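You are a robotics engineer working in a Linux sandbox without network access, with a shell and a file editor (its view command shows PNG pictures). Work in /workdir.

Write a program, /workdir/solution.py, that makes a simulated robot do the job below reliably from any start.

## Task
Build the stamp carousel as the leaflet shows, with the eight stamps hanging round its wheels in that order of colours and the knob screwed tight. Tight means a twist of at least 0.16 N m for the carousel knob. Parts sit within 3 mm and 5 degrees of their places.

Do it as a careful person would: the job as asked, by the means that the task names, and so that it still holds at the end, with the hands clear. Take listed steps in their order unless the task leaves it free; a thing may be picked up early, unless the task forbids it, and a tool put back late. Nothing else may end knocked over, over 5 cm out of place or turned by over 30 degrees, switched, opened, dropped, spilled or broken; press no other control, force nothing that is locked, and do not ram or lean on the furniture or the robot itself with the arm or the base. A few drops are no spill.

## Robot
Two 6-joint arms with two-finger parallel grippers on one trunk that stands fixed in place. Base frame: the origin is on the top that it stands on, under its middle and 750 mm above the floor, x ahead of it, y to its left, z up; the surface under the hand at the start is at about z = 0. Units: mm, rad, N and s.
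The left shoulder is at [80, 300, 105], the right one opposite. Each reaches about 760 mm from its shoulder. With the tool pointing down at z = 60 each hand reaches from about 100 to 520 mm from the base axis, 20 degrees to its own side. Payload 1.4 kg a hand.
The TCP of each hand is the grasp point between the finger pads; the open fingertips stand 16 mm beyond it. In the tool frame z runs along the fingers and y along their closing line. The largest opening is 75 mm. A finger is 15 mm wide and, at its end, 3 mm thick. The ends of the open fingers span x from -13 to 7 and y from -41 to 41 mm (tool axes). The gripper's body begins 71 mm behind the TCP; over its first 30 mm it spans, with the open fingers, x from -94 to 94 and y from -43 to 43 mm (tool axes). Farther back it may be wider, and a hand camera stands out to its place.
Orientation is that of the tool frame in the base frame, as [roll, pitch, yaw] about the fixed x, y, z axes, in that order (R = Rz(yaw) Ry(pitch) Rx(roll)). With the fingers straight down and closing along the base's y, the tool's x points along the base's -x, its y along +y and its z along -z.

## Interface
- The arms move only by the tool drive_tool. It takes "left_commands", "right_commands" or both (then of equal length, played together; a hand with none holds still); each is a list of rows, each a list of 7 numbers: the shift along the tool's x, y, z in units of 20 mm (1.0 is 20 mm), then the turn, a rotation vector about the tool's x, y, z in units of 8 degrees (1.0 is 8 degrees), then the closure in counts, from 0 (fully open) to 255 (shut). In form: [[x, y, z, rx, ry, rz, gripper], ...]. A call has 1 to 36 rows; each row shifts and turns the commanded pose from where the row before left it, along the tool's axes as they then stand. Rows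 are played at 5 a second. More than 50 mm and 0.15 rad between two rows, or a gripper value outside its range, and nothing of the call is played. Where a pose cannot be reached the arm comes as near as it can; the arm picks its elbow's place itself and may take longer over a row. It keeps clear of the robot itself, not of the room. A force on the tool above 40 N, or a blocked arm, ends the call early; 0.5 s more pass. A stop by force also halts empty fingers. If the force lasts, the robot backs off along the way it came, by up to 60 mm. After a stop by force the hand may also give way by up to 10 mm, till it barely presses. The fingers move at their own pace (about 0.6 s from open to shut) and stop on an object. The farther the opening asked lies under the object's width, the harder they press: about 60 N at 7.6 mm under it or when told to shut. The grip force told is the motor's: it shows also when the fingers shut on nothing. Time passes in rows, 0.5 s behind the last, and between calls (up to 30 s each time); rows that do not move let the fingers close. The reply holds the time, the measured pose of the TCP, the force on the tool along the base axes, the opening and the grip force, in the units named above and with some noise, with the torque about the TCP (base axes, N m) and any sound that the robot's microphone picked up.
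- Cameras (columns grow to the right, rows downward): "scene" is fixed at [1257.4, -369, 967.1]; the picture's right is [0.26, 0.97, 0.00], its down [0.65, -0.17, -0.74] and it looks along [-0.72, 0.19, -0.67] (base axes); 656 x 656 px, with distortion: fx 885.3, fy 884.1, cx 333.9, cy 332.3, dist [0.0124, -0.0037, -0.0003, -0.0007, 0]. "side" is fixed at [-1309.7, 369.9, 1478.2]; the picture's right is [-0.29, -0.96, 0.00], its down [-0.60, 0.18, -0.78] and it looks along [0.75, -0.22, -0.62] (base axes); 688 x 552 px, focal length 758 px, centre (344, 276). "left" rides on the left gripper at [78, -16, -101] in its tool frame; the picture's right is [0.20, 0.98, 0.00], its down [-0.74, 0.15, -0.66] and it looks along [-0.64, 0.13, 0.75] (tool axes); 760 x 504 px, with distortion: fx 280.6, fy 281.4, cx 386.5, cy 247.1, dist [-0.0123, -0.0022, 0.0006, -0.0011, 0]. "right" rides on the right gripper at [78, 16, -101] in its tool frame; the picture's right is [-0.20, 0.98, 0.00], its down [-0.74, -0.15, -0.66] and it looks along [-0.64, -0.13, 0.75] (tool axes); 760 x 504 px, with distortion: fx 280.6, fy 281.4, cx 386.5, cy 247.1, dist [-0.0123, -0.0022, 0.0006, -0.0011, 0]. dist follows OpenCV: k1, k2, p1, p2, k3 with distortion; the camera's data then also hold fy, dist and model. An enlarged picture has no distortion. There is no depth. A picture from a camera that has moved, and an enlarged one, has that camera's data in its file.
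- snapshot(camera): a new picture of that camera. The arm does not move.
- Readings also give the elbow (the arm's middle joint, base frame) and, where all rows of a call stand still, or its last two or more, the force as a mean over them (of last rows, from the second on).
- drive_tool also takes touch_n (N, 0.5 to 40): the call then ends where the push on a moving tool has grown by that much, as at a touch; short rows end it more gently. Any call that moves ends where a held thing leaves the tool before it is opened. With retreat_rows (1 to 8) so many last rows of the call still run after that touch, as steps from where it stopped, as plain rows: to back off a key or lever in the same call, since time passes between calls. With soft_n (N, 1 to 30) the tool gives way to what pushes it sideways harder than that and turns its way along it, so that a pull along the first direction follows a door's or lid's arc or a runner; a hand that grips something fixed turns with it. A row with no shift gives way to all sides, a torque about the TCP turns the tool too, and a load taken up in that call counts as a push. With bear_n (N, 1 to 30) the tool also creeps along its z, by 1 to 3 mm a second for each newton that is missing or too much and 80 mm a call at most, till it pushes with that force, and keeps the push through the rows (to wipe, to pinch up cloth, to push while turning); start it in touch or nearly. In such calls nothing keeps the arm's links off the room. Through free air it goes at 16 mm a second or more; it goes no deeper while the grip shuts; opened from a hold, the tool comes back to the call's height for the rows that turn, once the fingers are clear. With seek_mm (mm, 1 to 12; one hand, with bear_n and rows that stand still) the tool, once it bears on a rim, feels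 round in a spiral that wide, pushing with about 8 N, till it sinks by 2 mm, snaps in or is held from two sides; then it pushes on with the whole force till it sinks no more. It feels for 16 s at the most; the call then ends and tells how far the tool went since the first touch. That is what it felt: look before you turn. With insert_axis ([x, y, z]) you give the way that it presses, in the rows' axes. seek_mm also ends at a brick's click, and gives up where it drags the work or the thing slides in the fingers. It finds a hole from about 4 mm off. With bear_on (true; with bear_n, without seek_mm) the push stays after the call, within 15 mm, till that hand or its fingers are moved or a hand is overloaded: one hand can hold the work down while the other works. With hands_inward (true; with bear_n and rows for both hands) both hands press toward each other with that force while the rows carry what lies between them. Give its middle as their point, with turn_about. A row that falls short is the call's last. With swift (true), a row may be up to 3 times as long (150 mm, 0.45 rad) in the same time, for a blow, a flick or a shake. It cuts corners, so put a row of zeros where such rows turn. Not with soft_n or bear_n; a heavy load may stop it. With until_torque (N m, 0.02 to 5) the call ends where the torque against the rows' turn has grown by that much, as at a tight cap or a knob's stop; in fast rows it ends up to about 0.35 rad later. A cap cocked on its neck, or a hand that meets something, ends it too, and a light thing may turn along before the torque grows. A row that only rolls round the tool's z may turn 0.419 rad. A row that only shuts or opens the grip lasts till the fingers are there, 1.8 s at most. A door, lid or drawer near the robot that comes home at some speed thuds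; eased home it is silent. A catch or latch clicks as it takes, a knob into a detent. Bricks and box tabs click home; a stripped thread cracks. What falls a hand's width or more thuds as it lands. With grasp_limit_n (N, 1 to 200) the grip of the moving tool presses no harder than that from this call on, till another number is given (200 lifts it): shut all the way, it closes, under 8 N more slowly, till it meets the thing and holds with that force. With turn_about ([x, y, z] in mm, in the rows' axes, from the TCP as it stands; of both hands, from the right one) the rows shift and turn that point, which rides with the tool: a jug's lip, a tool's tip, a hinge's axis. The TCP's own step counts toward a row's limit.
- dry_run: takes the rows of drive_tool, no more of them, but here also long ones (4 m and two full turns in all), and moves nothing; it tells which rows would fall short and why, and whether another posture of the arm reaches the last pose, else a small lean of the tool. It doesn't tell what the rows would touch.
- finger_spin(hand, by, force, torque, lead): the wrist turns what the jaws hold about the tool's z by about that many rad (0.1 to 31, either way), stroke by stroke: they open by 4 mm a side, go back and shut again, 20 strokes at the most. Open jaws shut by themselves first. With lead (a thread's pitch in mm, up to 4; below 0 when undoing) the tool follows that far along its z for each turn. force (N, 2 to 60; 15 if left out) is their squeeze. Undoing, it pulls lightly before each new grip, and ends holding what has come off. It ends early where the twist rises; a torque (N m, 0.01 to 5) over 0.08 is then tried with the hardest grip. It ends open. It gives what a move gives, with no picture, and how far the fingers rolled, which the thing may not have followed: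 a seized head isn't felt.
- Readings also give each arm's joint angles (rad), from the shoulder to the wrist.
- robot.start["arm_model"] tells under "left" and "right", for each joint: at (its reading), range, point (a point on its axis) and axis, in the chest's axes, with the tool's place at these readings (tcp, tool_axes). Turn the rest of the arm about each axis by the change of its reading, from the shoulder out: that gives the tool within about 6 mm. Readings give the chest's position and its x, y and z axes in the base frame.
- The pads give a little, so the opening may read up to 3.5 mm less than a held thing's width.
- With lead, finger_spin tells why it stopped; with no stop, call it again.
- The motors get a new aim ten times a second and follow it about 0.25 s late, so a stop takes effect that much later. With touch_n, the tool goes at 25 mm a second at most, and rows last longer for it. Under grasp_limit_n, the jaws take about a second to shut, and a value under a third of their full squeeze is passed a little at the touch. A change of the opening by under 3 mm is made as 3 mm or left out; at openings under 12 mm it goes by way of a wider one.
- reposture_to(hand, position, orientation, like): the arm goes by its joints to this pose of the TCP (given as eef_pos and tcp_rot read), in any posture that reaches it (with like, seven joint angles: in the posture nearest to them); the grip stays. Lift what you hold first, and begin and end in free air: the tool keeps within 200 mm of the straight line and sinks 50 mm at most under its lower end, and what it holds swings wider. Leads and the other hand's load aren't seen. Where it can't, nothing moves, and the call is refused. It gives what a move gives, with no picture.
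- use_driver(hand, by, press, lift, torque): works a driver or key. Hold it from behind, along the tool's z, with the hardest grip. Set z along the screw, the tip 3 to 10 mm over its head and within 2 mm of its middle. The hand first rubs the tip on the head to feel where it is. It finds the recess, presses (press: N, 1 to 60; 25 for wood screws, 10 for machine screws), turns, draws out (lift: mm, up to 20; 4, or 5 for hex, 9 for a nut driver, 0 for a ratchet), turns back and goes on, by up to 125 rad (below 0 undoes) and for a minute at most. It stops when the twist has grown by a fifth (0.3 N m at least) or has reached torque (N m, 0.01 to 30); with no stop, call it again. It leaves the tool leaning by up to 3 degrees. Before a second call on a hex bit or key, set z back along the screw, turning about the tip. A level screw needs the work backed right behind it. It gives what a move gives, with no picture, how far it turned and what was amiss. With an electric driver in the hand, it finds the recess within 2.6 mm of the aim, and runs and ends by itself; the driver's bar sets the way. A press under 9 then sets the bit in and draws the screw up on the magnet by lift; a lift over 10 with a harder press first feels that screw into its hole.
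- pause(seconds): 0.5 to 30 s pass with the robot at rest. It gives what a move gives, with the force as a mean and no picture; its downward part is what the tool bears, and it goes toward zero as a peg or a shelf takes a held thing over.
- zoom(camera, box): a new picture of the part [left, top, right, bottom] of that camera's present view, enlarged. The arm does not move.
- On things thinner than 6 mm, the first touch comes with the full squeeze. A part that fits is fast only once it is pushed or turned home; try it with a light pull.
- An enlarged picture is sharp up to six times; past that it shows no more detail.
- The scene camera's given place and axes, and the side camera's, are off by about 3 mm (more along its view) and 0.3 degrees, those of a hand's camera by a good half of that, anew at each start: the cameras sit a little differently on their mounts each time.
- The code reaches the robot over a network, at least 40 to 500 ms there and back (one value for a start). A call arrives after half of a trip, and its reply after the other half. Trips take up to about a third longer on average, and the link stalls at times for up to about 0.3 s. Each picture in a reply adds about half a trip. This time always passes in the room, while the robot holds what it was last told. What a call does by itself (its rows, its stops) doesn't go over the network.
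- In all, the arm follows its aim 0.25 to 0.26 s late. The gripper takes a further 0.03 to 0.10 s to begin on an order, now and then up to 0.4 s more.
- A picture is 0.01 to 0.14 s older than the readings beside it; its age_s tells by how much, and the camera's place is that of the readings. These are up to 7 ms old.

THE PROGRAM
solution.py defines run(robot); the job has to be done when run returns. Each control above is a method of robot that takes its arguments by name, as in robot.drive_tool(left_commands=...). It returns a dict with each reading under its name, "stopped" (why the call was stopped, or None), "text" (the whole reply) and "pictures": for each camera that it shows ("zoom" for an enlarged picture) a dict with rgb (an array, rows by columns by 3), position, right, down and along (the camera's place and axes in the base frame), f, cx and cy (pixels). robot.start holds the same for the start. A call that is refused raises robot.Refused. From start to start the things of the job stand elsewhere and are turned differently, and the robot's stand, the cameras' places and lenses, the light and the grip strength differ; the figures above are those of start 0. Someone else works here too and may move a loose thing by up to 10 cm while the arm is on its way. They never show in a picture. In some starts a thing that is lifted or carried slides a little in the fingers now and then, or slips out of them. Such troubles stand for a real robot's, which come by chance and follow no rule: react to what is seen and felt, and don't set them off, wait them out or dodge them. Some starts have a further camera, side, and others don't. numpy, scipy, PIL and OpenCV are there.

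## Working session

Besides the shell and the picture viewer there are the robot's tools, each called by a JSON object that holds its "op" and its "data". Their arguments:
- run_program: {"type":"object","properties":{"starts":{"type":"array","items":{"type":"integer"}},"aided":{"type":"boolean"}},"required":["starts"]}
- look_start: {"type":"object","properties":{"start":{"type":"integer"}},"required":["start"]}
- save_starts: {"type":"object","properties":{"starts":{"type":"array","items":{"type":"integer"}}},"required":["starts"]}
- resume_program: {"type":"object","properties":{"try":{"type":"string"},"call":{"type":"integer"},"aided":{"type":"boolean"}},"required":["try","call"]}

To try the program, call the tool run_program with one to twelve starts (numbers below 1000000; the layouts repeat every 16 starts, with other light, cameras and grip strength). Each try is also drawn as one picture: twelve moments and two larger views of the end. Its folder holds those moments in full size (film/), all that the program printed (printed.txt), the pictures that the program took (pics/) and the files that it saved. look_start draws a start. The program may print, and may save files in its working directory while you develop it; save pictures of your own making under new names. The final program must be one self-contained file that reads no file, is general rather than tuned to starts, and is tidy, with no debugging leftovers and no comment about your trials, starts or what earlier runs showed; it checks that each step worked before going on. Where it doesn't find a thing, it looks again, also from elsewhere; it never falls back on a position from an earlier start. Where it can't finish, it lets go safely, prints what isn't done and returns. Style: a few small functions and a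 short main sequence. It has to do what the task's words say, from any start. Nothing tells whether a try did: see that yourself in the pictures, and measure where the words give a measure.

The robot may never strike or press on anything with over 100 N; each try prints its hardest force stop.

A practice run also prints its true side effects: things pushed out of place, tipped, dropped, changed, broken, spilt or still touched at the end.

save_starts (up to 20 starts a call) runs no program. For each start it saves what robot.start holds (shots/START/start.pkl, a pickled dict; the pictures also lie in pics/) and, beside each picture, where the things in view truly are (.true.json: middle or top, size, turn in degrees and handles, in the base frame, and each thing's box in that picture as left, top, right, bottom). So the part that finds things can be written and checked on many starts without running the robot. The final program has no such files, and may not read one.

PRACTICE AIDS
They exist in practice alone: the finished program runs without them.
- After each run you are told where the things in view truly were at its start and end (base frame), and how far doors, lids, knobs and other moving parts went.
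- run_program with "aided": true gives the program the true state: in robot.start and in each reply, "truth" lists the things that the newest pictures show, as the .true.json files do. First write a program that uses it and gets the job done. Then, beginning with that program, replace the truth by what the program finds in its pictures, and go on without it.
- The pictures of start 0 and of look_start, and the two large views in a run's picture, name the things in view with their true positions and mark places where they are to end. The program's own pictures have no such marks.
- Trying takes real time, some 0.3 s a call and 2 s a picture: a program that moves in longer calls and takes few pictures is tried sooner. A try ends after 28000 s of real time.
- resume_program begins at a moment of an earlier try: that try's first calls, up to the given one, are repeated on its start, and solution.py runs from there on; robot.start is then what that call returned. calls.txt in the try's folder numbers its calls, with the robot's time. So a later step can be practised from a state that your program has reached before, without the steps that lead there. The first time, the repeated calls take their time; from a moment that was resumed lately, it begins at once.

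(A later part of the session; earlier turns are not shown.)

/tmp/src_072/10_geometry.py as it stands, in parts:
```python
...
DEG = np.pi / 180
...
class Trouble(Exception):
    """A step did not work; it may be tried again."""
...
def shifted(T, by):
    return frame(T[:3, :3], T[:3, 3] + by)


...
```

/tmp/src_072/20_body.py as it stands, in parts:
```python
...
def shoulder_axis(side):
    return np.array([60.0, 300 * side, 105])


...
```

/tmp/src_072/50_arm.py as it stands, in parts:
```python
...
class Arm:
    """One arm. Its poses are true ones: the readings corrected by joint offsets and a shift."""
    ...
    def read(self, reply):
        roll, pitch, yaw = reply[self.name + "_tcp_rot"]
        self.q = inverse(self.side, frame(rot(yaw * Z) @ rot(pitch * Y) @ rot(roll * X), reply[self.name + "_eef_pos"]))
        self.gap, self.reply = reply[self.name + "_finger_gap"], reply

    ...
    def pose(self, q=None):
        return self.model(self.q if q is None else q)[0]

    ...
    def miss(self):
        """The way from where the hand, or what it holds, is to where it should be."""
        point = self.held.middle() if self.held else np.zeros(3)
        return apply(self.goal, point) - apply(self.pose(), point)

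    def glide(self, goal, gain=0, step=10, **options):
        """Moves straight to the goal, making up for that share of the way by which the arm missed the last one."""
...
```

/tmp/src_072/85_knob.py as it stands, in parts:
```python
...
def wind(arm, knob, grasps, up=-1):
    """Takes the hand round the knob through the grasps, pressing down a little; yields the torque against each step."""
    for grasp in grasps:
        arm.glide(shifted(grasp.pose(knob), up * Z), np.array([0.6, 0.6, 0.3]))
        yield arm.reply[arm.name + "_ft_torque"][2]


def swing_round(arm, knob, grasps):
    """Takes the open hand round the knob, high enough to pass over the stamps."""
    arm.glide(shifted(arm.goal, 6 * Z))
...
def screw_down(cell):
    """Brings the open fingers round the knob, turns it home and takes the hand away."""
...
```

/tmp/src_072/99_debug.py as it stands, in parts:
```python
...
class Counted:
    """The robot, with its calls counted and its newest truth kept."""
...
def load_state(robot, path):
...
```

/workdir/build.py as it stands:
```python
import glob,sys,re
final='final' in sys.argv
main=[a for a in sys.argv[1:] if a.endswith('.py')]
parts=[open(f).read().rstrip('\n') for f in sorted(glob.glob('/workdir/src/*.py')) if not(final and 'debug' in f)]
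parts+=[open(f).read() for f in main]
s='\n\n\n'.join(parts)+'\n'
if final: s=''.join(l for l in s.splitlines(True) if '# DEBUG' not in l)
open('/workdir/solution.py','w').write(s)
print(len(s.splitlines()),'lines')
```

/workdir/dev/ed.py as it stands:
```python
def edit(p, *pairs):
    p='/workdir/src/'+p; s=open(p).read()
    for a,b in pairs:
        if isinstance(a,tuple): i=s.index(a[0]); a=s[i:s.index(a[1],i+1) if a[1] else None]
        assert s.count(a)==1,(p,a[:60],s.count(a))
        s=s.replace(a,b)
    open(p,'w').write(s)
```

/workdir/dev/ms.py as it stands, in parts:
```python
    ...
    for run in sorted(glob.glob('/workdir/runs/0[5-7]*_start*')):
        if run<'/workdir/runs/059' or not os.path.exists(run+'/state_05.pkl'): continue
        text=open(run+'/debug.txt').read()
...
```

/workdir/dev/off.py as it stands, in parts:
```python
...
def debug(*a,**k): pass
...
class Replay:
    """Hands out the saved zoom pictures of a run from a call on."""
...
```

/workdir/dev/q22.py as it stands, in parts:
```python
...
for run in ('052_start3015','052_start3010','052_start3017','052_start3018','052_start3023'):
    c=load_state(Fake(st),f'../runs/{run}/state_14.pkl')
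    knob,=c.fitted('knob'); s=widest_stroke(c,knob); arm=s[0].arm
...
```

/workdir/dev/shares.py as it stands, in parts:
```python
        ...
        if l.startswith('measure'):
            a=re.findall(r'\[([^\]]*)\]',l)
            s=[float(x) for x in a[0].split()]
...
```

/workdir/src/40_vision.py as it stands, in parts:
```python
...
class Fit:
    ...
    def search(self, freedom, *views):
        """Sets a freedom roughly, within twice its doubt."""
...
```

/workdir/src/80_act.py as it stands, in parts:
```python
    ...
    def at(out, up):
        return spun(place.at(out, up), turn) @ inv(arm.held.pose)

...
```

View /workdir/runs/073_start10020/film.png

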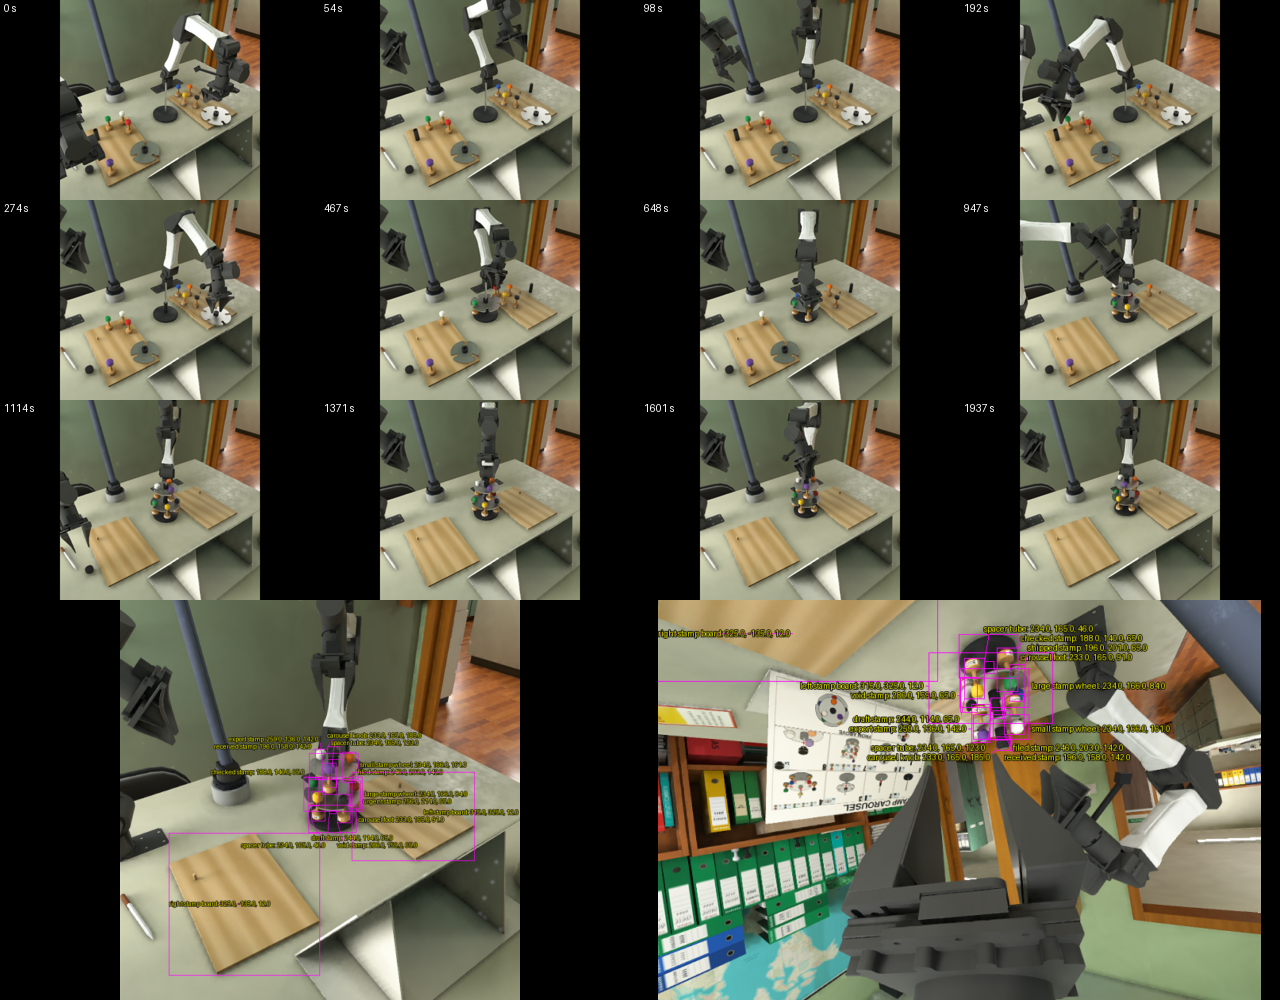

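```bash
cd /workdir; awk '/^=== state 14/{p=1} p' runs/073_start10020/debug.txt | grep -v "crept\|truth\|CHECK" | awk '/twist/{printf "%s ", $2; t=1; next} {if(t)print ""; t=0; print}' | cut -c1-190 | tail -62
```

```text
0.01 -0.01 0.02 0.0 0.01 0.04 0.07 0.06 0.06 -0.01 0.02 -0.02 
measure left [0.86 0.85 0.   0.  ] [-0.1] [-0.01] [ 0.8 -3.5  0.3 -0.5 -1.1  0.2] [-0.6  0.4  0.5 -0.  -0.1 -0. ]
knob height 4 177.92 25 0
-0.04 0.0 0.02 0.05 0.04 0.0 0.04 0.02 0.01 -0.04 0.01 -0.04 
measure left [0.22 0.56 0.   0.  ] [-1.71] [-9.6] [-6.9  5.3  0.2 -0.3 -0.9 -2.3] [-0.6 -0.3  3.1 -0.1 -0.   0. ]
AGAIN [np.float64(0.22409326424870465), np.float64(0.5620437956204379)]
measure left [0.82 0.84 0.   0.  ] [-13.42] [-13.73] [-6.9  5.3  0.3 -0.3 -1.1 -0.1] [-7.9  9.8 -0.5 -0.   0.1 -0. ]
knob height 5 176.63 25 0
0.03 0.0 0.05 -0.02 -0.02 0.0 0.01 0.06 0.01 -0.01 -0.06 -0.02 
measure left [0.82 0.81 0.   0.  ] [-4.96] [-4.73] [-3.1 -2.9  1.1 -0.3 -1.2 -0.2] [-5.1  0.2  0.7  0.  -0.1 -0. ]
knob height 6 177.34 25 0
-0.02 0.06 0.01 0.02 0.0 0.03 0.01 0.02 0.0 0.01 0.06 -0.01 
measure left [0.83 0.82 0.   0.  ] [-0.41] [-0.3] [ 2.1 -2.7  0.4 -0.3 -1.1 -0.1] [-0.1  0.6 -0.6  0.1 -0.  -0. ]
knob height 7 176.03 25 0
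0.0 0.03 0.01 0.05 -0.04 0.01 0.04 -0.01 0.01 0.03 0.03 0.03 
measure left [0.88 0.83 0.   0.  ] [-0.47] [-0.34] [ 1.8 -3.3  1.5 -0.4 -1.1  0. ] [-0.7  0.   0.3 -0.1 -0.  -0. ]
knob height 8 176.23 25 0
-0.03 0.02 0.03 0.0 0.03 0.03 0.0 0.05 0.07 -0.06 0.01 -0.04 
measure left [0.88 0.82 0.   0.  ] [-1.27] [-1.36] [ 1.5 -2.6  1.1 -0.3 -1.   0. ] [-0.9  0.4 -0.1  0.1 -0.  -0. ]
knob height 9 175.82 25 0
-0.04 0.03 -0.01 0.03 0.03 0.0 0.04 0.02 0.04 -0.02 0.05 -0.04 
measure left [0.84 0.81 0.   0.  ] [-1.02] [-0.89] [ 1.7 -2.7  1.4 -0.4 -1.   0.1] [-0.8  0.7 -0.7 -0.   0.  -0. ]
knob height 10 174.92 25 0
0.01 0.01 0.02 0.0 0.0 -0.02 0.05 0.02 0.0 0.03 0.04 0.03 
measure left [0.25 0.75 0.   0.  ] [-4.03] [-7.9] [-4.4  4.   2.2 -0.3 -0.9 -2.3] [-4.2  4.6 -2.9  0.2  0.   0. ]
AGAIN [np.float64(0.24958677685950414), np.float64(0.7488196411709159)]
measure left [0.92 0.84 0.   0.  ] [-10.83] [-10.88] [-4.8  3.3  2.6 -0.2 -1.   0.1] [-7.9  6.9  1.2 -0.1  0.  -0. ]
knob height 11 176.06 25 0
0.01 0.0 0.0 0.01 0.05 0.04 0.05 0.02 -0.01 -0.03 0.05 -0.02 
measure left [0.84 0.83 0.   0.  ] [-0.17] [-0.14] [ 3.3 -2.6  1.1 -0.2 -1.   0.2] [-0.1 -0.  -0.2  0.1  0.1 -0. ]
knob height 12 174.68 25 0
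0.01 0.0 -0.01 0.02 -0.01 0.03 0.07 0.06 0.03 -0.07 0.01 0.02 
measure left [0.86 0.79 0.   0.  ] [-0.44] [-0.33] [ 3.1 -2.4  1.5 -0.3 -1.1  0.1] [-0.2  0.6 -0.3 -0.1 -0.  -0. ]
knob height 13 174.21 25 0
-0.04 -0.02 0.01 0.03 0.02 0.02 0.08 0.05 -0.02 0.02 0.04 0.0 
measure left [0.88 0.8  0.   0.  ] [-0.31] [-0.38] [ 3.  -2.8  1.9 -0.2 -1.1  0.1] [-0.3  0.1  0.1  0.  -0.  -0. ]
knob height 14 174.19 25 0
0.0 0.08 0.03 0.02 -0.04 0.02 0.04 0.01 0.0 -0.01 0.0 0.0 
measure left [0.89 0.81 0.   0.  ] [-3.04] [-2.95] [ 0.7 -1.6  2.  -0.2 -1.1  0.2] [-2.4  1.7 -0.  -0.   0.1 -0. ]
knob height 15 173.9 25 0
0.02 0.01 -0.01 0.02 0.03 0.06 0.08 0.0 0.02 -0.05 0.01 0.02 
measure left [0.89 0.8  0.   0.  ] [-1.19] [-1.29] [ 2.1 -2.9  2.1 -0.1 -1.2  0.1] [-1.3  0.3  0.3  0.  -0.1 -0. ]
knob height 16 173.85 25 0
0.02 0.04 0.0 0.01 0.01 0.01 0.01 -0.01 -0.02 -0.06 -0.01 0.0 
measure left [0.26 0.79 0.   0.  ] [-6.45] [-8.12] [-3.2  4.6  2.  -0.2 -1.  -2.6] [-4.1  4.  -1.6  0.1  0.   0. ]
AGAIN [np.float64(0.25696594427244585), np.float64(0.7878521126760564)]
measure left [0.85 0.81 0.   0.  ] [-9.8] [-10.9] [-3.3  4.4  2.1 -0.2 -1.1 -0. ] [-7.2  7.7  0.1 -0.   0.1 -0. ]
knob height 17 173.15 25 0
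-0.03 0.01 -0.02 -0.01 -0.09 0.05 0.02 0.03 0.01 -0.02 0.01 0.0 
measure left [0.9  0.81 0.   0.  ] [-0.06] [-0.24] [ 4.  -3.1  2.1 -0.1 -1.2  0.1] [ 0.1  0.3 -0.1  0.   0.  -0. ]
knob height 18 172.72 25 0
0.01 -0.01 0.02 0.03 0.02 0.05 0.04 0.0 0.03 -0.08 0.0 0.0 
measure left [0.91 0.82 0.   0.  ] [-1.14] [-1.23] [ 2.9 -2.9  2.3 -0.2 -1.2  0.2] [-0.8  0.4  0.   0.   0.  -0. ]
knob height 19 172.55 25 0
0.09 0.22 0.24 0.43 
measure left [0.9  0.81 0.   0.  ] [-0.16] [-0.08] [ 3.6 -3.5  2.3 -0.2 -1.2  0.1] [-0.1  0.5 -0.1  0.1  0.1 -0. ]
knob height 20 172.36 25 1
0.16 0.27 
measure left [0.91 0.84 0.   0.  ] [0.08] [-0.01] [ 3.8 -3.7  2.3 -0.3 -1.3  0.2] [-0.3 -0.4  0.1 -0.1 -0.1 -0. ]
knob height 21 172.35 25 2
route left 1 55.01
measure left [0.86 0.84 0.   0.  ] [0.3] [-0.01] [ 6.1 -4.5  5.   0.5 -0.   0.2] [ 1.4 -5.7  0.4  1.1  0.8 -0. ]
```

```bash
cd /workdir/dev; cat > drag.py <<'EOF'
from off import *
import re
for run in sorted(glob.glob('/workdir/runs/0[5-9]*_start*')):
    if run<'/workdir/runs/059' or not os.path.exists(run+'/state_14.pkl'): continue
    t=open(run+'/debug.txt').read(); t=t[t.index('=== state 14'):]
    st=re.search(r'^stroke (.*)$',t,re.M)
    if not st: continue
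    c=load_state(Replay(run,1),run+'/state_14.pkl'); arm=c.arms['right' in st[1]]
    way=c.built[0].at(0)-shoulder_axis(arm.side)
    t=t[t.index('knob height 1 '):] if 'knob height 1 ' in t else ''
    t=t[:t.rindex('knob height')] if t else ''
    xs=[]
    for l in t.splitlines():
        if l.startswith('measure'):
            g=[np.array(x.split(),float) for x in re.findall(r'\[([^\]]*)\]',l)]; g=[x for x in g if len(x)==6]
            xs.append(g[-1 if run>'/workdir/runs/072' else 0][:2])
        if l.startswith('AGAIN'): xs.pop()
    if xs:
        xs=np.array(xs); print(os.path.basename(run),'L',int(run.split('start')[1])%16,st[1],'dist',round(norm(way[:2])),'n',len(xs),'sum',xs.sum(0).round(1),'max',norm(xs,axis=1).max().round(1))
EOF
python3 drag.py
```

```text
062_start7011 L 3 right 40.0 13 dist 372 n 20 sum [3.1 0.9] max 2.1
063_start6010 L 10 left 35.0 13 dist 349 n 20 sum [-0.5 -0.1] max 1.7
063_start7008 L 0 right 40.0 13 dist 392 n 20 sum [ 0.2 -0.8] max 0.8
063_start7009 L 1 right 35.0 13 dist 346 n 20 sum [ 0.6 -0.6] max 1.9
063_start7010 L 2 right 35.0 13 dist 400 n 20 sum [ 0.3 -1.5] max 1.0
063_start7014 L 6 right 35.0 13 dist 387 n 20 sum [ 0.6 -0.4] max 1.3
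063_start7016 L 8 right 45.0 13 dist 396 n 20 sum [ 0.5 -0.5] max 1.1
063_start7019 L 11 left 30.0 13 dist 320 n 20 sum [-0.  -0.3] max 1.7
063_start7022 L 14 right 45.0 13 dist 396 n 19 sum [-1.1 -0. ] max 1.9
068_start10004 L 4 left 35.0 12 dist 272 n 22 sum [ 0.2 -2.3] max 1.2
068_start10009 L 9 left 30.0 13 dist 325 n 20 sum [ 0.2 -1.3] max 1.7
068_start10011 L 11 left 30.0 13 dist 320 n 20 sum [0.2 0.2] max 1.7
068_start10013 L 13 right 30.0 13 dist 335 n 19 sum [-0.2 -0.5] max 1.1
068_start9020 L 12 right 35.0 13 dist 412 n 20 sum [ 0.8 -1.3] max 0.5
068_start9021 L 13 right 30.0 13 dist 335 n 20 sum [ 0.3 -0.5] max 2.1
071_start10000 L 0 right 40.0 13 dist 390 n 20 sum [ 1.5 -0.8] max 2.0
071_start10001 L 1 right 35.0 13 dist 348 n 20 sum [-0.1  0.1] max 0.8
071_start10002 L 2 right 35.0 13 dist 399 n 20 sum [-1.4 -0.1] max 1.9
071_start10007 L 7 left 35.0 13 dist 396 n 19 sum [0.3 0.2] max 1.6
071_start10008 L 8 right 45.0 13 dist 398 n 20 sum [-1.1  0.3] max 1.8
071_start10012 L 12 right 40.0 13 dist 411 n 20 sum [-0.5 -1.2] max 2.2
071_start10014 L 14 right 45.0 13 dist 396 n 20 sum [1.1 0. ] max 2.1
073_start10015 L 15 right 35.0 13 dist 365 n 20 sum [ 1.  -0.2] max 0.6
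073_start10019 L 3 right 30.0 11 dist 374 n 23 sum [-0.7  0.3] max 1.1
073_start10020 L 4 left 35.0 13 dist 270 n 20 sum [-37.9  31.9] max 12.6
073_start10021 L 5 right 40.0 13 dist 410 n 20 sum [-0.7 -1.2] max 1.7
073_start10022 L 6 right 35.0 13 dist 384 n 20 sum [ 0.5 -1.1] max 1.4
073_start10025 L 9 left 30.0 13 dist 322 n 20 sum [ 0.2 -1.2] max 0.8
073_start10027 L 11 left 30.0 13 dist 321 n 20 sum [0.2 0. ] max 1.5
073_start10028 L 12 right 40.0 13 dist 412 n 20 sum [ 1.3 -0.6] max 0.9
```

```bash
cd /workdir; grep "=== state 14" runs/073_start10020/debug.txt; awk '/^=== state 14/{p=1} p' runs/073_start10020/debug.txt | grep -v "truth\|CHECK" | awk '/twist/{printf "%s ", $2; t=1; next} {if(t)print ""; t=0; print}' | cut -c1-150 | sed -n 1,48p; cat > dev/r_probe.py <<'EOF'
def wind(arm, knob, grasps, up=-1):
    for grasp in grasps:
        arm.glide(shifted(grasp.pose(knob), up * Z), np.array([0.6, 0.6, 0.3]))
        debug("  w", up, arm.opening, round(arm.gap, 1), "miss", arm.miss(), "cmd", (arm.pose(arm.aim) - arm.goal)[:3, 3], "F", arm.reply[arm.name + "_ft_force"], "q", (arm.q / DEG).round(1))
        yield arm.reply[arm.name + "_ft_torque"][2]


_kh = knob_height
COUNT = []


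def knob_height(cell, arm, knob):
    COUNT.append(1)
    if len(COUNT) > 12:
        raise Trouble("enough")
    return _kh(cell, arm, knob)


def run(robot):
    robot = Counted(robot, CALL)
    cell = load_state(robot, "/workdir/runs/073_start10020/state_14.pkl")
    try:
        screw_down(cell)
    except Trouble as t:
        print(t)
EOF
c=$(grep "=== state 14" runs/073_start10020/debug.txt | cut -d' ' -f5); sed -i "s/CALL/$c/" dev/r_probe.py; python3 build.py dev/r_probe.py
```

```text
=== state 14 call 694 time 1105.4 1200.1 real 1786
=== state 14 call 694 time 1105.4 1200.1 real 1786
stroke left 35.0 13
route left 1 52.87
measure left [0.82 0.81 0.   0.  ] [-0.89] [-0.49] [ 0.5  0.5 -2.2 -0.3  0.3  0.5] [ 2.6  1.9  2.4  0.4  0.5 -0. ]
  crept 5 5 [ 0.76  0.12 -0.04]
  crept 2 3 [-0.26  0.16 -0.04]
  crept 2 2 [ 0.52 -0.01 -0.2 ]
measure left [0.82 0.81 0.   0.  ] [0.45] [0.19] [-1.  -1.4 -1.7 -0.4 -0.3  0.2] [ 0.3  3.4 -0.1  0.4  0.5 -0. ]
knob height 1 178.28 25 0
  crept 1 2 [ 0.14  0.06 -0.01]
-0.02 0.0 0.0 -0.02 -0.01 0.0 0.04 0.02 0.01 -0.03 -0.04 0.0 
  crept 2 2 [ 0.52  0.35 -0.08]
measure left [0.77 0.84 0.   0.  ] [-0.82] [-1.11] [-0.8 -2.8 -0.8 -0.7 -0.9 -0. ] [-0.8  1.   0.1  0.   0.  -0. ]
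knob height 2 178.15 25 0
0.0 0.05 0.01 0.01 0.03 0.02 0.06 0.03 0.01 -0.01 0.03 0.0 
  crept 2 2 [ 0.89 -0.22 -0.27]
measure left [0.8  0.85 0.   0.  ] [-1.13] [-1.17] [-0.  -3.4 -0.2 -0.7 -1.   0.6] [-0.5  0.7 -0.2 -0.1  0.1 -0. ]
knob height 3 177.73 25 0
0.01 -0.01 0.02 0.0 0.01 0.04 0.07 0.06 0.06 -0.01 0.02 -0.02 
  crept 2 2 [ 0.79 -0.47  0.17]
measure left [0.86 0.85 0.   0.  ] [-0.1] [-0.01] [ 0.8 -3.5  0.3 -0.5 -1.1  0.2] [-0.6  0.4  0.5 -0.  -0.1 -0. ]
knob height 4 177.92 25 0
-0.04 0.0 0.02 0.05 0.04 0.0 0.04 0.02 0.01 -0.04 0.01 -0.04 
  crept 2 7 [11.01  0.55  9.43]
measure left [0.22 0.56 0.   0.  ] [-1.71] [-9.6] [-6.9  5.3  0.2 -0.3 -0.9 -2.3] [-0.6 -0.3  3.1 -0.1 -0.   0. ]
AGAIN [np.float64(0.22409326424870465), np.float64(0.5620437956204379)]
measure left [0.82 0.84 0.   0.  ] [-13.42] [-13.73] [-6.9  5.3  0.3 -0.3 -1.1 -0.1] [-7.9  9.8 -0.5 -0.   0.1 -0. ]
knob height 5 176.63 25 0
  crept 3 5 [-0.71 -0.03 -0.41]
0.03 0.0 0.05 -0.02 -0.02 0.0 0.01 0.06 0.01 -0.01 -0.06 -0.02 
  crept 2 3 [ 0.35  0.08 -0.54]
measure left [0.82 0.81 0.   0.  ] [-4.96] [-4.73] [-3.1 -2.9  1.1 -0.3 -1.2 -0.2] [-5.1  0.2  0.7  0.  -0.1 -0. ]
knob height 6 177.34 25 0
  crept 1 1 [-0.6  -0.11  0.09]
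-0.02 0.06 0.01 0.02 0.0 0.03 0.01 0.02 0.0 0.01 0.06 -0.01 
  crept 2 2 [ 0.01 -0.27 -0.09]
measure left [0.83 0.82 0.   0.  ] [-0.41] [-0.3] [ 2.1 -2.7  0.4 -0.3 -1.1 -0.1] [-0.1  0.6 -0.6  0.1 -0.  -0. ]
knob height 7 176.03 25 0
  crept 1 2 [ 0.18 -0.52 -0.57]
0.0 0.03 0.01 0.05 -0.04 0.01 0.04 -0.01 0.01 0.03 0.03 0.03 
  crept 2 2 [-0.02  0.2  -0.55]
measure left [0.88 0.83 0.   0.  ] [-0.47] [-0.34] [ 1.8 -3.3  1.5 -0.4 -1.1  0. ] [-0.7  0.   0.3 -0.1 -0.  -0. ]
knob height 8 176.23 25 0
-0.03 0.02 0.03 0.0 0.03 0.03 0.0 0.05 0.07 -0.06 0.01 -0.04 
  crept 2 2 [ 0.3   0.15 -0.56]
measure left [0.88 0.82 0.   0.  ] [-1.27] [-1.36] [ 1.5 -2.6  1.1 -0.3 -1.   0. ] [-0.9  0.4 -0.1  0.1 -0.  -0. ]
knob height 9 175.82 25 0
-0.04 0.03 -0.01 0.03 0.03 0.0 0.04 0.02 0.04 -0.02 0.05 -0.04 
2265 lines
```

```bash
cd /workdir; cat >> dev/r_probe.py <<'EOF'


_glide = Arm.glide


def glide(self, goal, *a, **k):
    _glide(self, goal, *a, **k)
    if norm(self.miss()) > 4:
        debug("  BIG", self.miss(), "aim", self.aim / DEG, "q", self.q / DEG, self.reply[self.name + "_ft_force"], [l for l in self.reply["text"].splitlines() if not l.startswith(("left_", "right_", "chest"))])


Arm.glide = glide
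EOF
python3 build.py dev/r_probe.py
```

```text
2277 lines
```

{"op": "resume_program", "data": {"try": "073_start10020", "call": 694}}

```text
start 10020: the program ran to its end; ended at 1670 s after 329 calls; force stops 0; side effects: none; picture: runs/074_start10020/film.png
truly, at the start (base frame, mm): carousel foot middle [271.0, 133.0, 91.0], turned -177.0 degrees; spacer tube middle [254.0, 459.0, 28.0], turned 148.0 degrees; large stamp wheel middle [421.0, 320.0, 19.0], turned 7.0 degrees; urgent stamp middle [284.0, -68.0, 43.0], turned -93.0 degrees; shipped stamp middle [186.0, 279.0, 43.0], turned 16.0 degrees; checked stamp middle [215.0, -129.0, 43.0], turned -93.0 degrees; draft stamp middle [265.0, 256.0, 43.0], turned 72.0 degrees; void stamp middle [315.0, 291.0, 43.0], turned 85.0 degrees; spacer tube middle [246.0, -196.0, 36.0], turned -93.0 degrees; small stamp wheel middle [415.0, -69.0, 19.0], turned -6.0 degrees; filed stamp middle [219.0, 331.0, 43.0], turned -101.0 degrees; received stamp middle [219.0, -64.0, 43.0], turned -93.0 degrees; export stamp middle [430.0, -213.0, 43.0], turned -25.0 degrees; carousel knob middle [373.0, -274.0, 12.0], turned 74.0 degrees; left stamp board middle [315.0, 325.0, 12.0], turned -90.0 degrees; ballpoint pen middle [271.0, -320.0, 4.0], turned -172.0 degrees
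truly, at the end (base frame, mm): carousel foot middle [248.0, 160.0, 91.0], turned 146.0 degrees; spacer tube middle [248.0, 160.0, 123.0], turned 33.0 degrees; large stamp wheel middle [249.0, 160.0, 84.0], turned -46.0 degrees; urgent stamp middle [258.0, 212.0, 65.0], turned -134.0 degrees; shipped stamp middle [203.0, 185.0, 65.0], turned -40.0 degrees; checked stamp middle [211.0, 124.0, 65.0], turned -80.0 degrees; draft stamp middle [271.0, 113.0, 65.0], turned 15.0 degrees; void stamp middle [301.0, 167.0, 65.0], turned -26.0 degrees; spacer tube middle [248.0, 160.0, 46.0], turned -103.0 degrees; small stamp wheel middle [249.0, 160.0, 161.0], turned -65.0 degrees; filed stamp middle [251.0, 198.0, 142.0], turned 141.0 degrees; received stamp middle [214.0, 143.0, 142.0], turned -107.0 degrees; export stamp middle [280.0, 138.0, 142.0], turned -24.0 degrees; carousel knob middle [248.0, 160.0, 187.0], turned 111.0 degrees; left stamp board middle [315.0, 325.0, 12.0], turned -90.0 degrees; right stamp board middle [325.0, -135.0, 12.0], turned -93.0 degrees
truly, parts that move: file cover turns from 0 (shut) to 178 (open) degrees: -0 at the start, -0 to -0 on the way, -0 at the end
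enough
```

```bash
cd /workdir; grep -n "BIG" runs/074_start10020/debug.txt | cut -c1-330 | head -12; n=$(grep -n "BIG" runs/074_start10020/debug.txt | sed -n 1p | cut -d: -f1); grep -n "knob height" runs/074_start10020/debug.txt | tr '\n' ';'; echo; n=$(grep -n "crept 2 7" runs/074_start10020/debug.txt | head -1 | cut -d: -f1); sed -n "$((n-34)),$((n+3))p" runs/074_start10020/debug.txt | grep -v twist | cut -c1-170
```

```text
53:  BIG [ 3.63 -1.85 -0.87] aim [-21.51  -4.32  93.43  84.07  34.8   71.43] q [-22.06  -4.3   93.62  85.09  36.14  71.48] [-3.6, -1.8, -0.2] ['time: 1272.4', "left joints allow a turn about the tool's z of: [0.698, -3.491]"]
56:  BIG [-1.49 -4.26 -0.27] aim [-21.51  -3.98  91.7   85.46  34.8   71.43] q [-21.26  -3.42  91.49  86.36  36.02  72.08] [-1.3, -0.3, -1.3] ['time: 1275.0', "left joints allow a turn about the tool's z of: [0.698, -3.491]"]
57:  BIG [-0.74 -5.2  -1.33] aim [-24.3  -11.87  99.18  72.67  28.55  45.94] q [-23.81 -11.68  98.76  73.83  29.07  46.38] [1.2, 1.3, -0.5] ['time: 1276.6', "left joints allow a turn about the tool's z of: [1.222, -3.142]"]
94:  BIG [  2.77 -11.97   5.45] aim [-18.95  -6.89  95.43  86.27  35.28  74.45] q [-18.69  -6.38  95.22  86.8   36.51  74.77] [0.1, -0.1, -0.7] ['time: 1311.4', "left joints allow a turn about the tool's z of: [0.698, -3.316]"]
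95:  BIG [-0.53 -6.93  2.12] aim [-22.54 -14.12 101.56  73.29  29.33  47.73] q [-22.39 -13.7  100.81  73.95  29.53  48.18] [0.3, 0.6, 1.0] ['time: 1313.0', "left joints allow a turn about the tool's z of: [1.222, -3.142]"]
97:  BIG [ 0.   -4.05  1.21] aim [-33.63 -21.97 108.44  60.91   3.89   1.22] q [-32.98 -21.92 107.94  61.37   4.52   1.55] [0.3, 0.3, 1.1] ['time: 1315.4', "left joints allow a turn about the tool's z of: [2.094, -2.269]"]
99:  BIG [-0.76 -0.85  3.98] aim [-45.06 -15.79 102.96  69.58 -23.25 -43.81] q [-44.58 -15.35 102.77  69.61 -22.79 -43.02] [0.6, 1.1, -1.7] ['time: 1317.7', "left joints allow a turn about the tool's z of: [3.142, -1.222]"]
125:  BIG [ 0.9  3.8 -1.1] aim [-22.52 -16.1  105.11  71.8   29.28  47.78] q [-23.11 -15.17 104.38  69.77  32.26  47.68] [-0.5, -6.4, 0.1] ['time: 1340.8', "left joints allow a turn about the tool's z of: [1.222, -3.142]"]
132:  BIG [  4.74 -11.27   4.23] aim [-19.41  -7.65  96.35  85.85  35.17  73.92] q [-19.26  -6.84  95.84  86.39  36.3   73.87] [-1.6, -0.5, -2.0] ['time: 1346.0', "left joints allow a turn about the tool's z of: [0.698, -3.316]"]
133:  BIG [ 1.26 -8.3   1.69] aim [-22.86 -14.63 102.29  72.98  29.16  47.42] q [-22.46 -14.5  101.87  73.47  29.39  47.73] [0.7, 1.6, 1.3] ['time: 1347.6', "left joints allow a turn about the tool's z of: [1.222, -3.142]"]
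136:  BIG [ 0.03 -1.19  4.17] aim [-45.43 -15.84 103.36  69.44 -23.43 -44.16] q [-44.87 -15.84 103.74  69.04 -22.87 -43.19] [-0.6, 0.7, -1.9] ['time: 1352.0', "left joints allow a turn about the tool's z of: [3.142, -1.222]"]
163:  BIG [ 5.44 -0.54 -1.13] aim [-21.22 -11.83 100.34  78.46  32.87  60.13] q [-21.71 -11.39 100.28  77.93  35.27  60.79] [-2.8, -3.4, 0.0] ['time: 1374.2', "left joints allow a turn about the tool's z of: [0.873, -3.316]"]
29:knob height 1 178.11 25 0;68:knob height 2 178.77 25 0;105:knob height 3 177.14 25 0;142:knob height 4 177.69 25 0;188:knob height 5 176.46 25 0;226:knob height 6 176.42 25 0;264:knob height 7 176.71 25 0;299:knob height 8 176.41 25 0;338:knob height 9 175.86 25 0;378:knob height 10 175.83 25 0;412:knob height 11 175.36 25 0;449:knob height 12 175.03 25 0;
  w -1 0 27.0 miss [-1.31  0.82 -0.11] cmd [-1.85 -1.2   1.1 ] F [2.2, -1.3, 0.3] q [-43.3 -18.1 106.3  64.7 -18.1 -32.7]
  w -1 0 27.0 miss [-1.33  1.57 -0.16] cmd [-2.7  -0.68  1.07] F [1.4, -0.9, 0.3] q [-40.9 -20.2 108.2  61.5 -11.8 -21.5]
  w -1 0 27.0 miss [-1.06  2.32 -0.27] cmd [-3.57  0.3   1.03] F [2.7, -2.5, 0.4] q [-38.1 -21.7 109.5  59.5  -4.7 -10.9]
  w -1 0 27.0 miss [-0.91  2.42 -0.42] cmd [-4.28  1.71  0.96] F [2.8, -4.0, 0.2] q [-34.6 -22.1 109.9  59.    3.7   0.6]
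  w -1 0 27.0 miss [-0.27  3.05 -0.4 ] cmd [-4.91  3.19  0.84] F [0.8, -3.2, -0.6] q [-31.6 -21.8 109.7  59.6  11.4  11.6]
  w -1 0 27.0 miss [-0.4   2.67 -0.75] cmd [-5.14  5.04  0.74] F [-1.1, -3.9, 1.5] q [-28.2 -20.1 108.2  62.2  19.4  23.4]
  w -1 0 27.0 miss [ 0.68  2.67 -1.  ] cmd [-5.46  6.66  0.53] F [-0.1, -4.2, -0.3] q [-25.5 -18.  106.4  65.7  26.1  35.4]
  w -1 0 27.0 miss [ 1.22  2.06 -1.03] cmd [-5.12  8.27  0.25] F [-1.8, -4.8, 0.2] q [-23.3 -14.8 103.5  70.9  31.5  47.9]
  BIG [ 5.44 -0.54 -1.13] aim [-21.22 -11.83 100.34  78.46  32.87  60.13] q [-21.71 -11.39 100.28  77.93  35.27  60.79] [-2.8, -3.4, 0.0] ['time: 1374.2', "left joints al
  w -1 0 27.0 miss [ 5.44 -0.54 -1.13] cmd [-4.44  9.52 -0.05] F [-2.8, -3.4, 0.0] q [-21.7 -11.4 100.3  77.9  35.3  60.8]
  BIG [ 6.78 -5.71 -1.3 ] aim [-20.2   -6.99  96.04  84.92  35.11  72.96] q [-20.4   -6.68  95.66  86.38  36.7   73.94] [-4.1, -0.8, 0.4] ['time: 1375.4', "left joints al
  w -1 0 27.2 miss [ 6.78 -5.71 -1.3 ] cmd [-1.23  9.2  -0.38] F [-4.1, -0.8, 0.4] q [-20.4  -6.7  95.7  86.4  36.7  73.9]
  BIG [ 1.54 -6.89  0.14] aim [-20.2   -6.66  94.33  86.29  35.11  72.96] q [-19.92  -6.06  94.01  86.84  36.42  73.88] [-0.9, 0.1, -2.1] ['time: 1378.0', "left joints al
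  BIG [ 0.18 -6.29 -1.6 ] aim [-23.23 -14.16 101.09  73.48  29.06  47.01] q [-22.73 -13.69 100.22  74.55  29.57  47.9 ] [0.6, -0.6, 0.8] ['time: 1379.7', "left joints all
  w 6 44 44.2 miss [ 0.18 -6.29 -1.6 ] cmd [-0.42  5.09 -0.31] F [0.6, -0.6, 0.8] q [-22.7 -13.7 100.2  74.5  29.6  47.9]
  w 6 44 44.2 miss [ 0.74 -2.95 -0.86] cmd [-0.39  1.35 -0.78] F [0.2, 0.3, 0.6] q [-33.9 -21.8 107.6  61.8   3.8   1. ]
  w 6 44 44.2 miss [-2.88 -1.72  1.37] cmd [ 0.   -0.4  -1.05] F [0.1, 1.6, -1.6] q [-45.1 -15.3 102.6  69.7 -24.  -43.5]
  BIG [-4.72 -3.73 -1.98] aim [-47.72 -12.35 100.09  75.05 -28.08 -56.95] q [-46.97 -11.81  99.6   74.98 -29.91 -56.04] [1.8, 1.7, -1.1] ['time: 1385.4', "left joints all
  BIG [-3.1  -5.95 -4.76] aim [-50.01  -8.52  97.55  80.97 -31.42 -70.77] q [-48.96  -8.85  97.2   80.89 -34.58 -69.16] [2.3, 3.3, 3.3] ['time: 1386.5', "left joints allo
  BIG [ 2.24 -3.95 -1.87] aim [-51.18  -8.08  98.03  80.79 -31.63 -72.14] q [-50.37  -8.34  97.35  82.06 -35.01 -70.37] [1.2, 3.0, 1.6] ['time: 1387.5', "left joints allo
  BIG [ 5.89 -2.6   2.69] aim [-51.33  -7.38  97.78  80.43 -31.66 -72.3 ] q [-50.58  -7.58  97.37  82.79 -34.03 -70.56] [0.2, 3.2, 0.5] ['time: 1388.5', "left joints allo
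  BIG [ 5.25 -3.11  3.49] aim [-50.69  -6.53  96.56  80.4  -31.54 -71.56] q [-50.25  -6.6   96.58  83.64 -33.8  -70.39] [-2.1, 4.2, -0.5] ['time: 1389.7', "left joints al
  BIG [ 5.17 -2.96  3.41] aim [-49.97  -5.96  95.42  80.5  -31.41 -70.71] q [-49.66  -5.85  95.63  84.39 -32.82 -69.94] [-0.5, 3.9, -1.4] ['time: 1390.8', "left joints al
  BIG [ 4.7  -3.24  3.19] aim [-49.27  -5.37  94.29  80.61 -31.27 -69.9 ] q [-48.91  -5.48  95.    84.67 -31.76 -69.11] [-3.1, 4.7, -1.8] ['time: 1391.8', "left joints al
  crept 2 7 [ 4.7  -3.24  3.19]
measure left [0.23 0.55 0.   0.  ] [0.13] [-10.25] [-4.4  8.3 -0.  -0.3 -0.8 -1.7] [ 3.8 -1.   3.4 -0.1  0.   0. ]
   truth 
AGAIN [np.float64(0.22943221320973348), np.float64(0.550763701707098)]
```

```bash
cd /workdir; grep -v "twist\|BIG\|truth\|CHECK" runs/074_start10020/debug.txt | sed -n 1,64p | cut -c1-150 | sed 's/ q \[.*//'
```

```text
stroke left 35.0 13
route left 1 52.87
measure left [0.83 0.81 0.   0.  ] [-0.92] [-0.51] [ 0.5  0.5 -2.2 -0.3  0.3  0.5] [ 2.9  1.8  2.5  0.3  0.4 -0. ]
  crept 5 5 [-0.1  -0.15  0.17]
  w 6 44 43.9 miss [0.17 0.08 1.69] cmd [-0.66 -0.4   0.41] F [0.4, -0.1, 0.3]
  w 6 44 43.9 miss [-0.54 -0.19 -0.14] cmd [-0.61 -0.32  0.91] F [1.2, 0.3, 0.1]
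  w 6 44 43.9 miss [ 0.35 -0.24 -0.41] cmd [-0.98 -0.42  0.84] F [-0.2, 0.7, 0.0]
  crept 2 4 [ 0.08 -0.57  0.35]
  w -1 44 43.9 miss [-0.22  1.06 -1.98] cmd [-0.41 -1.09 -0.45] F [0.2, 0.4, 0.1]
  w -1 44 43.9 miss [ 1.07  0.63 -0.64] cmd [-0.6  -0.43 -1.06] F [-0.3, -0.3, 0.8]
  w -1 44 43.9 miss [-0.17  0.61 -0.6 ] cmd [-0.02 -0.02 -1.25] F [-0.8, 0.1, 1.1]
  w -1 44 43.9 miss [ 0.67 -0.86 -0.3 ] cmd [-0.19  0.38 -1.43] F [-0.1, -0.4, 0.4]
  w -1 44 43.9 miss [ 0.12  0.11 -0.28] cmd [ 0.14 -0.1  -1.51] F [-0.2, -0.7, 0.5]
  w -1 44 43.9 miss [ 0.12 -0.56  0.03] cmd [ 0.13 -0.   -1.58] F [0.1, -0.2, 0.4]
  w -1 44 43.9 miss [-0.75  0.38  2.39] cmd [ 0.13 -0.32 -1.56] F [-1.8, 0.1, -0.9]
  w -1 44 43.9 miss [-0.06 -0.23  2.96] cmd [-0.4  -0.07 -0.82] F [-1.2, 0.5, -0.1]
  w -1 44 43.9 miss [-0.02 -0.11  1.1 ] cmd [-0.51 -0.19  0.09] F [-0.8, 0.5, -1.5]
  w -1 44 43.9 miss [ 0.39 -0.28  1.3 ] cmd [-0.58 -0.24  0.44] F [-1.3, -0.2, -1.0]
  w -1 44 43.9 miss [ 0.25 -0.01  0.11] cmd [-0.4  -0.4   0.85] F [-1.5, -0.7, -0.7]
  w -1 44 43.9 miss [0.12 0.14 0.01] cmd [-0.3 -0.4  0.9] F [-1.8, 0.9, -0.9]
  w 6 44 43.9 miss [ 0.05 -0.16 -3.04] cmd [-0.35 -0.24  0.91] F [0.3, 0.8, -0.4]
  w 6 44 43.9 miss [-0.03 -0.64 -1.87] cmd [-0.4  -0.31  0.01] F [1.7, -1.0, 0.4]
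  w 6 44 43.9 miss [-0.88  0.19  1.58] cmd [-0.47 -0.67 -0.56] F [0.2, 1.3, -1.1]
  crept 2 2 [ 0.06 -0.17  0.9 ]
measure left [0.82 0.81 0.   0.  ] [0.54] [0.3] [-1.3 -1.2 -1.7 -0.4 -0.2  0.1] [ 0.   3.8 -0.3  0.5  0.6 -0. ]
knob height 1 178.11 25 0
  crept 1 4 [ 0.52 -0.21 -0.15]
  w -1 0 27.0 miss [-0.17 -0.5   0.41] cmd [ 0.19  0.15 -0.15] F [-0.7, -1.1, -0.3]
  w -1 0 27.0 miss [-0.28  0.07  0.36] cmd [ 0.04 -0.13 -0.04] F [1.3, -1.0, -0.1]
  w -1 0 27.0 miss [-0.52  0.69  0.38] cmd [-0.18 -0.06  0.07] F [0.2, -0.5, -0.1]
  w -1 0 27.0 miss [-0.49  1.23  0.57] cmd [-0.56  0.39  0.18] F [-0.3, -0.5, -0.9]
  w -1 0 27.0 miss [-0.32  1.81  0.49] cmd [-0.93  1.16  0.36] F [1.7, -2.6, 0.1]
  w -1 0 27.0 miss [-0.33  2.03  0.59] cmd [-1.19  2.27  0.52] F [-0.8, -4.1, -1.7]
  w -1 0 27.0 miss [0.19 2.58 0.37] cmd [-1.47  3.52  0.71] F [-0.4, -2.2, 0.0]
  w -1 0 27.0 miss [0.4  2.53 0.32] cmd [-1.43  5.09  0.84] F [-0.8, -4.0, -1.4]
  w -1 0 27.0 miss [2.76 0.51 0.14] cmd [-1.26  6.62  0.95] F [-1.8, -3.2, -0.9]
  w -1 0 27.0 miss [ 3.2  -0.68 -0.15] cmd [0.33 6.94 1.01] F [-3.6, -2.5, -1.0]
  w -1 0 27.0 miss [ 2.71 -1.39 -0.77] cmd [2.2  6.54 0.98] F [-2.3, -2.1, -0.6]
  w -1 0 27.0 miss [ 3.63 -1.85 -0.87] cmd [3.78 5.71 0.76] F [-3.6, -1.8, -0.2]
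  w 6 44 44.1 miss [-0.74 -5.2  -1.33] cmd [2.77 3.17 0.71] F [1.2, 1.3, -0.5]
  w 6 44 44.1 miss [-1.76 -1.32 -2.43] cmd [2.26 0.08 0.32] F [0.9, 0.2, 0.4]
  w 6 44 44.1 miss [-2.03 -0.36  1.38] cmd [ 1.15 -0.68 -0.42] F [-0.5, 1.7, -1.3]
  crept 2 2 [-0.09 -0.2  -0.92]
measure left [0.38 0.85 0.   0.  ] [-5.5] [-6.03] [-4.6  1.6 -0.5 -0.7 -0.9 -1.4] [-4.3  4.1  0.6  0.6  0.1 -0. ]
AGAIN [np.float64(0.3795423956931359), np.float64(0.8516242317822651)]
measure left [0.87 0.85 0.   0.  ] [-7.89] [-8.] [-4.6  1.6 -0.4 -0.6 -1.   0.4] [-4.3  6.7  0.9 -0.2 -0.  -0. ]
knob height 2 178.77 25 0
  crept 2 2 [-0.01  0.64 -0.74]
  w -1 0 26.0 miss [-0.07  0.15 -1.53] cmd [-1.05 -0.76 -0.55] F [0.6, -1.1, 0.7]
  w -1 0 26.0 miss [-0.28  0.81 -1.49] cmd [-1.14 -0.64 -1.02] F [0.4, -1.6, 0.9]
  w -1 0 26.0 miss [-0.53  1.49 -1.5 ] cmd [-1.37 -0.13 -1.47] F [1.4, -0.7, -0.1]
  w -1 0 26.0 miss [-0.57  2.01 -1.64] cmd [-1.75  0.8  -1.92] F [0.1, -1.3, 0.9]
  w -1 0 26.0 miss [-0.62  2.54 -1.6 ] cmd [-2.17  2.04 -2.41] F [-0.2, -2.3, 1.3]
  w -1 0 25.9 miss [-0.45  2.86 -1.59] cmd [-2.61  3.59 -2.88] F [0.1, -3.5, -0.3]
  w -1 0 25.9 miss [-0.33  3.05 -1.3 ] cmd [-2.96  5.34 -3.34] F [-0.8, -4.0, 0.0]
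  w -1 0 25.9 miss [-0.01  3.42 -1.24] cmd [-3.23  7.19 -3.71] F [-1.7, -3.6, 0.8]
  w -1 0 25.9 miss [ 0.25  3.29 -1.58] cmd [-3.31  9.26 -4.07] F [-2.1, -3.0, 0.5]
  w -1 0 25.9 miss [ 1.22  3.19 -1.47] cmd [-3.22 11.25 -4.53] F [-1.4, -4.1, 0.0]
  w -1 0 25.9 miss [ 1.65  2.27 -1.77] cmd [-2.55 13.17 -4.96] F [-1.6, -5.9, 0.0]
  w -1 0 25.9 miss [ 2.12  2.38 -1.65] cmd [-1.61 14.01 -5.49] F [-1.5, -4.7, 1.5]
  w 6 44 43.9 miss [-0.53 -6.93  2.12] cmd [-0.06  6.84 -3.83] F [0.3, 0.6, 1.0]
  w 6 44 43.9 miss [ 0.   -4.05  1.21] cmd [-0.45  2.71 -3.18] F [0.3, 0.3, 1.1]
  w 6 44 43.9 miss [-0.76 -0.85  3.98] cmd [-0.5   0.3  -2.84] F [0.6, 1.1, -1.7]
  crept 2 2 [-0.11 -0.08  0.26]
```

```bash
cd /workdir; cat > /tmp/e.py <<'EOF'
import sys; sys.path.insert(0,'/workdir/dev')
from ed import edit
edit('85_knob.py',
('''    """Takes the hand round the knob through the grasps, pressing down a little; yields the torque against each step."""
    for grasp in grasps:
        arm.glide(shifted(grasp.pose(knob), up * Z), np.array([0.6, 0.6, 0.3]))
''','''    """Takes the hand round the knob through the grasps, pressing down a little; yields the torque against each step.

    Only the height is corrected on the way: sideways the hand gives way to the knob, so as not to drag the carousel.
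    """
    for grasp in grasps:
        arm.glide(shifted(grasp.pose(knob), up * Z), 0.3 * Z)
        debug("  w", up, arm.opening, "miss", arm.miss(), "cmd", (arm.pose(arm.aim) - arm.goal)[:3, 3], "F", arm.reply[arm.name + "_ft_force"])  # DEBUG
'''))
EOF
python3 /tmp/e.py; cat > dev/r_probe.py <<'EOF'
def run(robot):
    robot = Counted(robot, 694)
    cell = load_state(robot, "/workdir/runs/073_start10020/state_14.pkl")
    try:
        screw_down(cell)
    except Trouble as t:
        print(t)
EOF
python3 build.py dev/r_probe.py
```

```text
2251 lines
```

{"op": "resume_program", "data": {"try": "073_start10020", "call": 694}}

```text
start 10020: the program ran to its end; ended at 1884 s after 466 calls; force stops 0; side effects: none; picture: runs/075_start10020/film.png
truly, at the start (base frame, mm): carousel foot middle [271.0, 133.0, 91.0], turned -177.0 degrees; spacer tube middle [254.0, 459.0, 28.0], turned 148.0 degrees; large stamp wheel middle [421.0, 320.0, 19.0], turned 7.0 degrees; urgent stamp middle [284.0, -68.0, 43.0], turned -93.0 degrees; shipped stamp middle [186.0, 279.0, 43.0], turned 16.0 degrees; checked stamp middle [215.0, -129.0, 43.0], turned -93.0 degrees; draft stamp middle [265.0, 256.0, 43.0], turned 72.0 degrees; void stamp middle [315.0, 291.0, 43.0], turned 85.0 degrees; spacer tube middle [246.0, -196.0, 36.0], turned -93.0 degrees; small stamp wheel middle [415.0, -69.0, 19.0], turned -6.0 degrees; filed stamp middle [219.0, 331.0, 43.0], turned -101.0 degrees; received stamp middle [219.0, -64.0, 43.0], turned -93.0 degrees; export stamp middle [430.0, -213.0, 43.0], turned -25.0 degrees; carousel knob middle [373.0, -274.0, 12.0], turned 74.0 degrees; left stamp board middle [315.0, 325.0, 12.0], turned -90.0 degrees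; ballpoint pen middle [271.0, -320.0, 4.0], turned -172.0 degrees
truly, at the end (base frame, mm): carousel foot middle [271.0, 134.0, 91.0], turned -178.0 degrees; spacer tube middle [271.0, 134.0, 123.0], turned 69.0 degrees; large stamp wheel middle [271.0, 135.0, 84.0], turned -10.0 degrees; urgent stamp middle [248.0, 182.0, 65.0], turned -98.0 degrees; shipped stamp middle [219.0, 127.0, 65.0], turned -3.0 degrees; checked stamp middle [261.0, 82.0, 65.0], turned -44.0 degrees; draft stamp middle [317.0, 110.0, 65.0], turned 52.0 degrees; void stamp middle [309.0, 171.0, 65.0], turned 10.0 degrees; spacer tube middle [271.0, 135.0, 46.0], turned -66.0 degrees; small stamp wheel middle [271.0, 135.0, 161.0], turned -29.0 degrees; filed stamp middle [251.0, 167.0, 142.0], turned 177.0 degrees; received stamp middle [252.0, 101.0, 142.0], turned -78.0 degrees; export stamp middle [309.0, 135.0, 142.0], turned 12.0 degrees; carousel knob middle [271.0, 134.0, 185.0], turned 121.0 degrees; left stamp board middle [315.0, 325.0, 12.0], turned -90.0 degrees; right stamp board middle [325.0, -135.0, 12.0], turned -93.0 degrees
```

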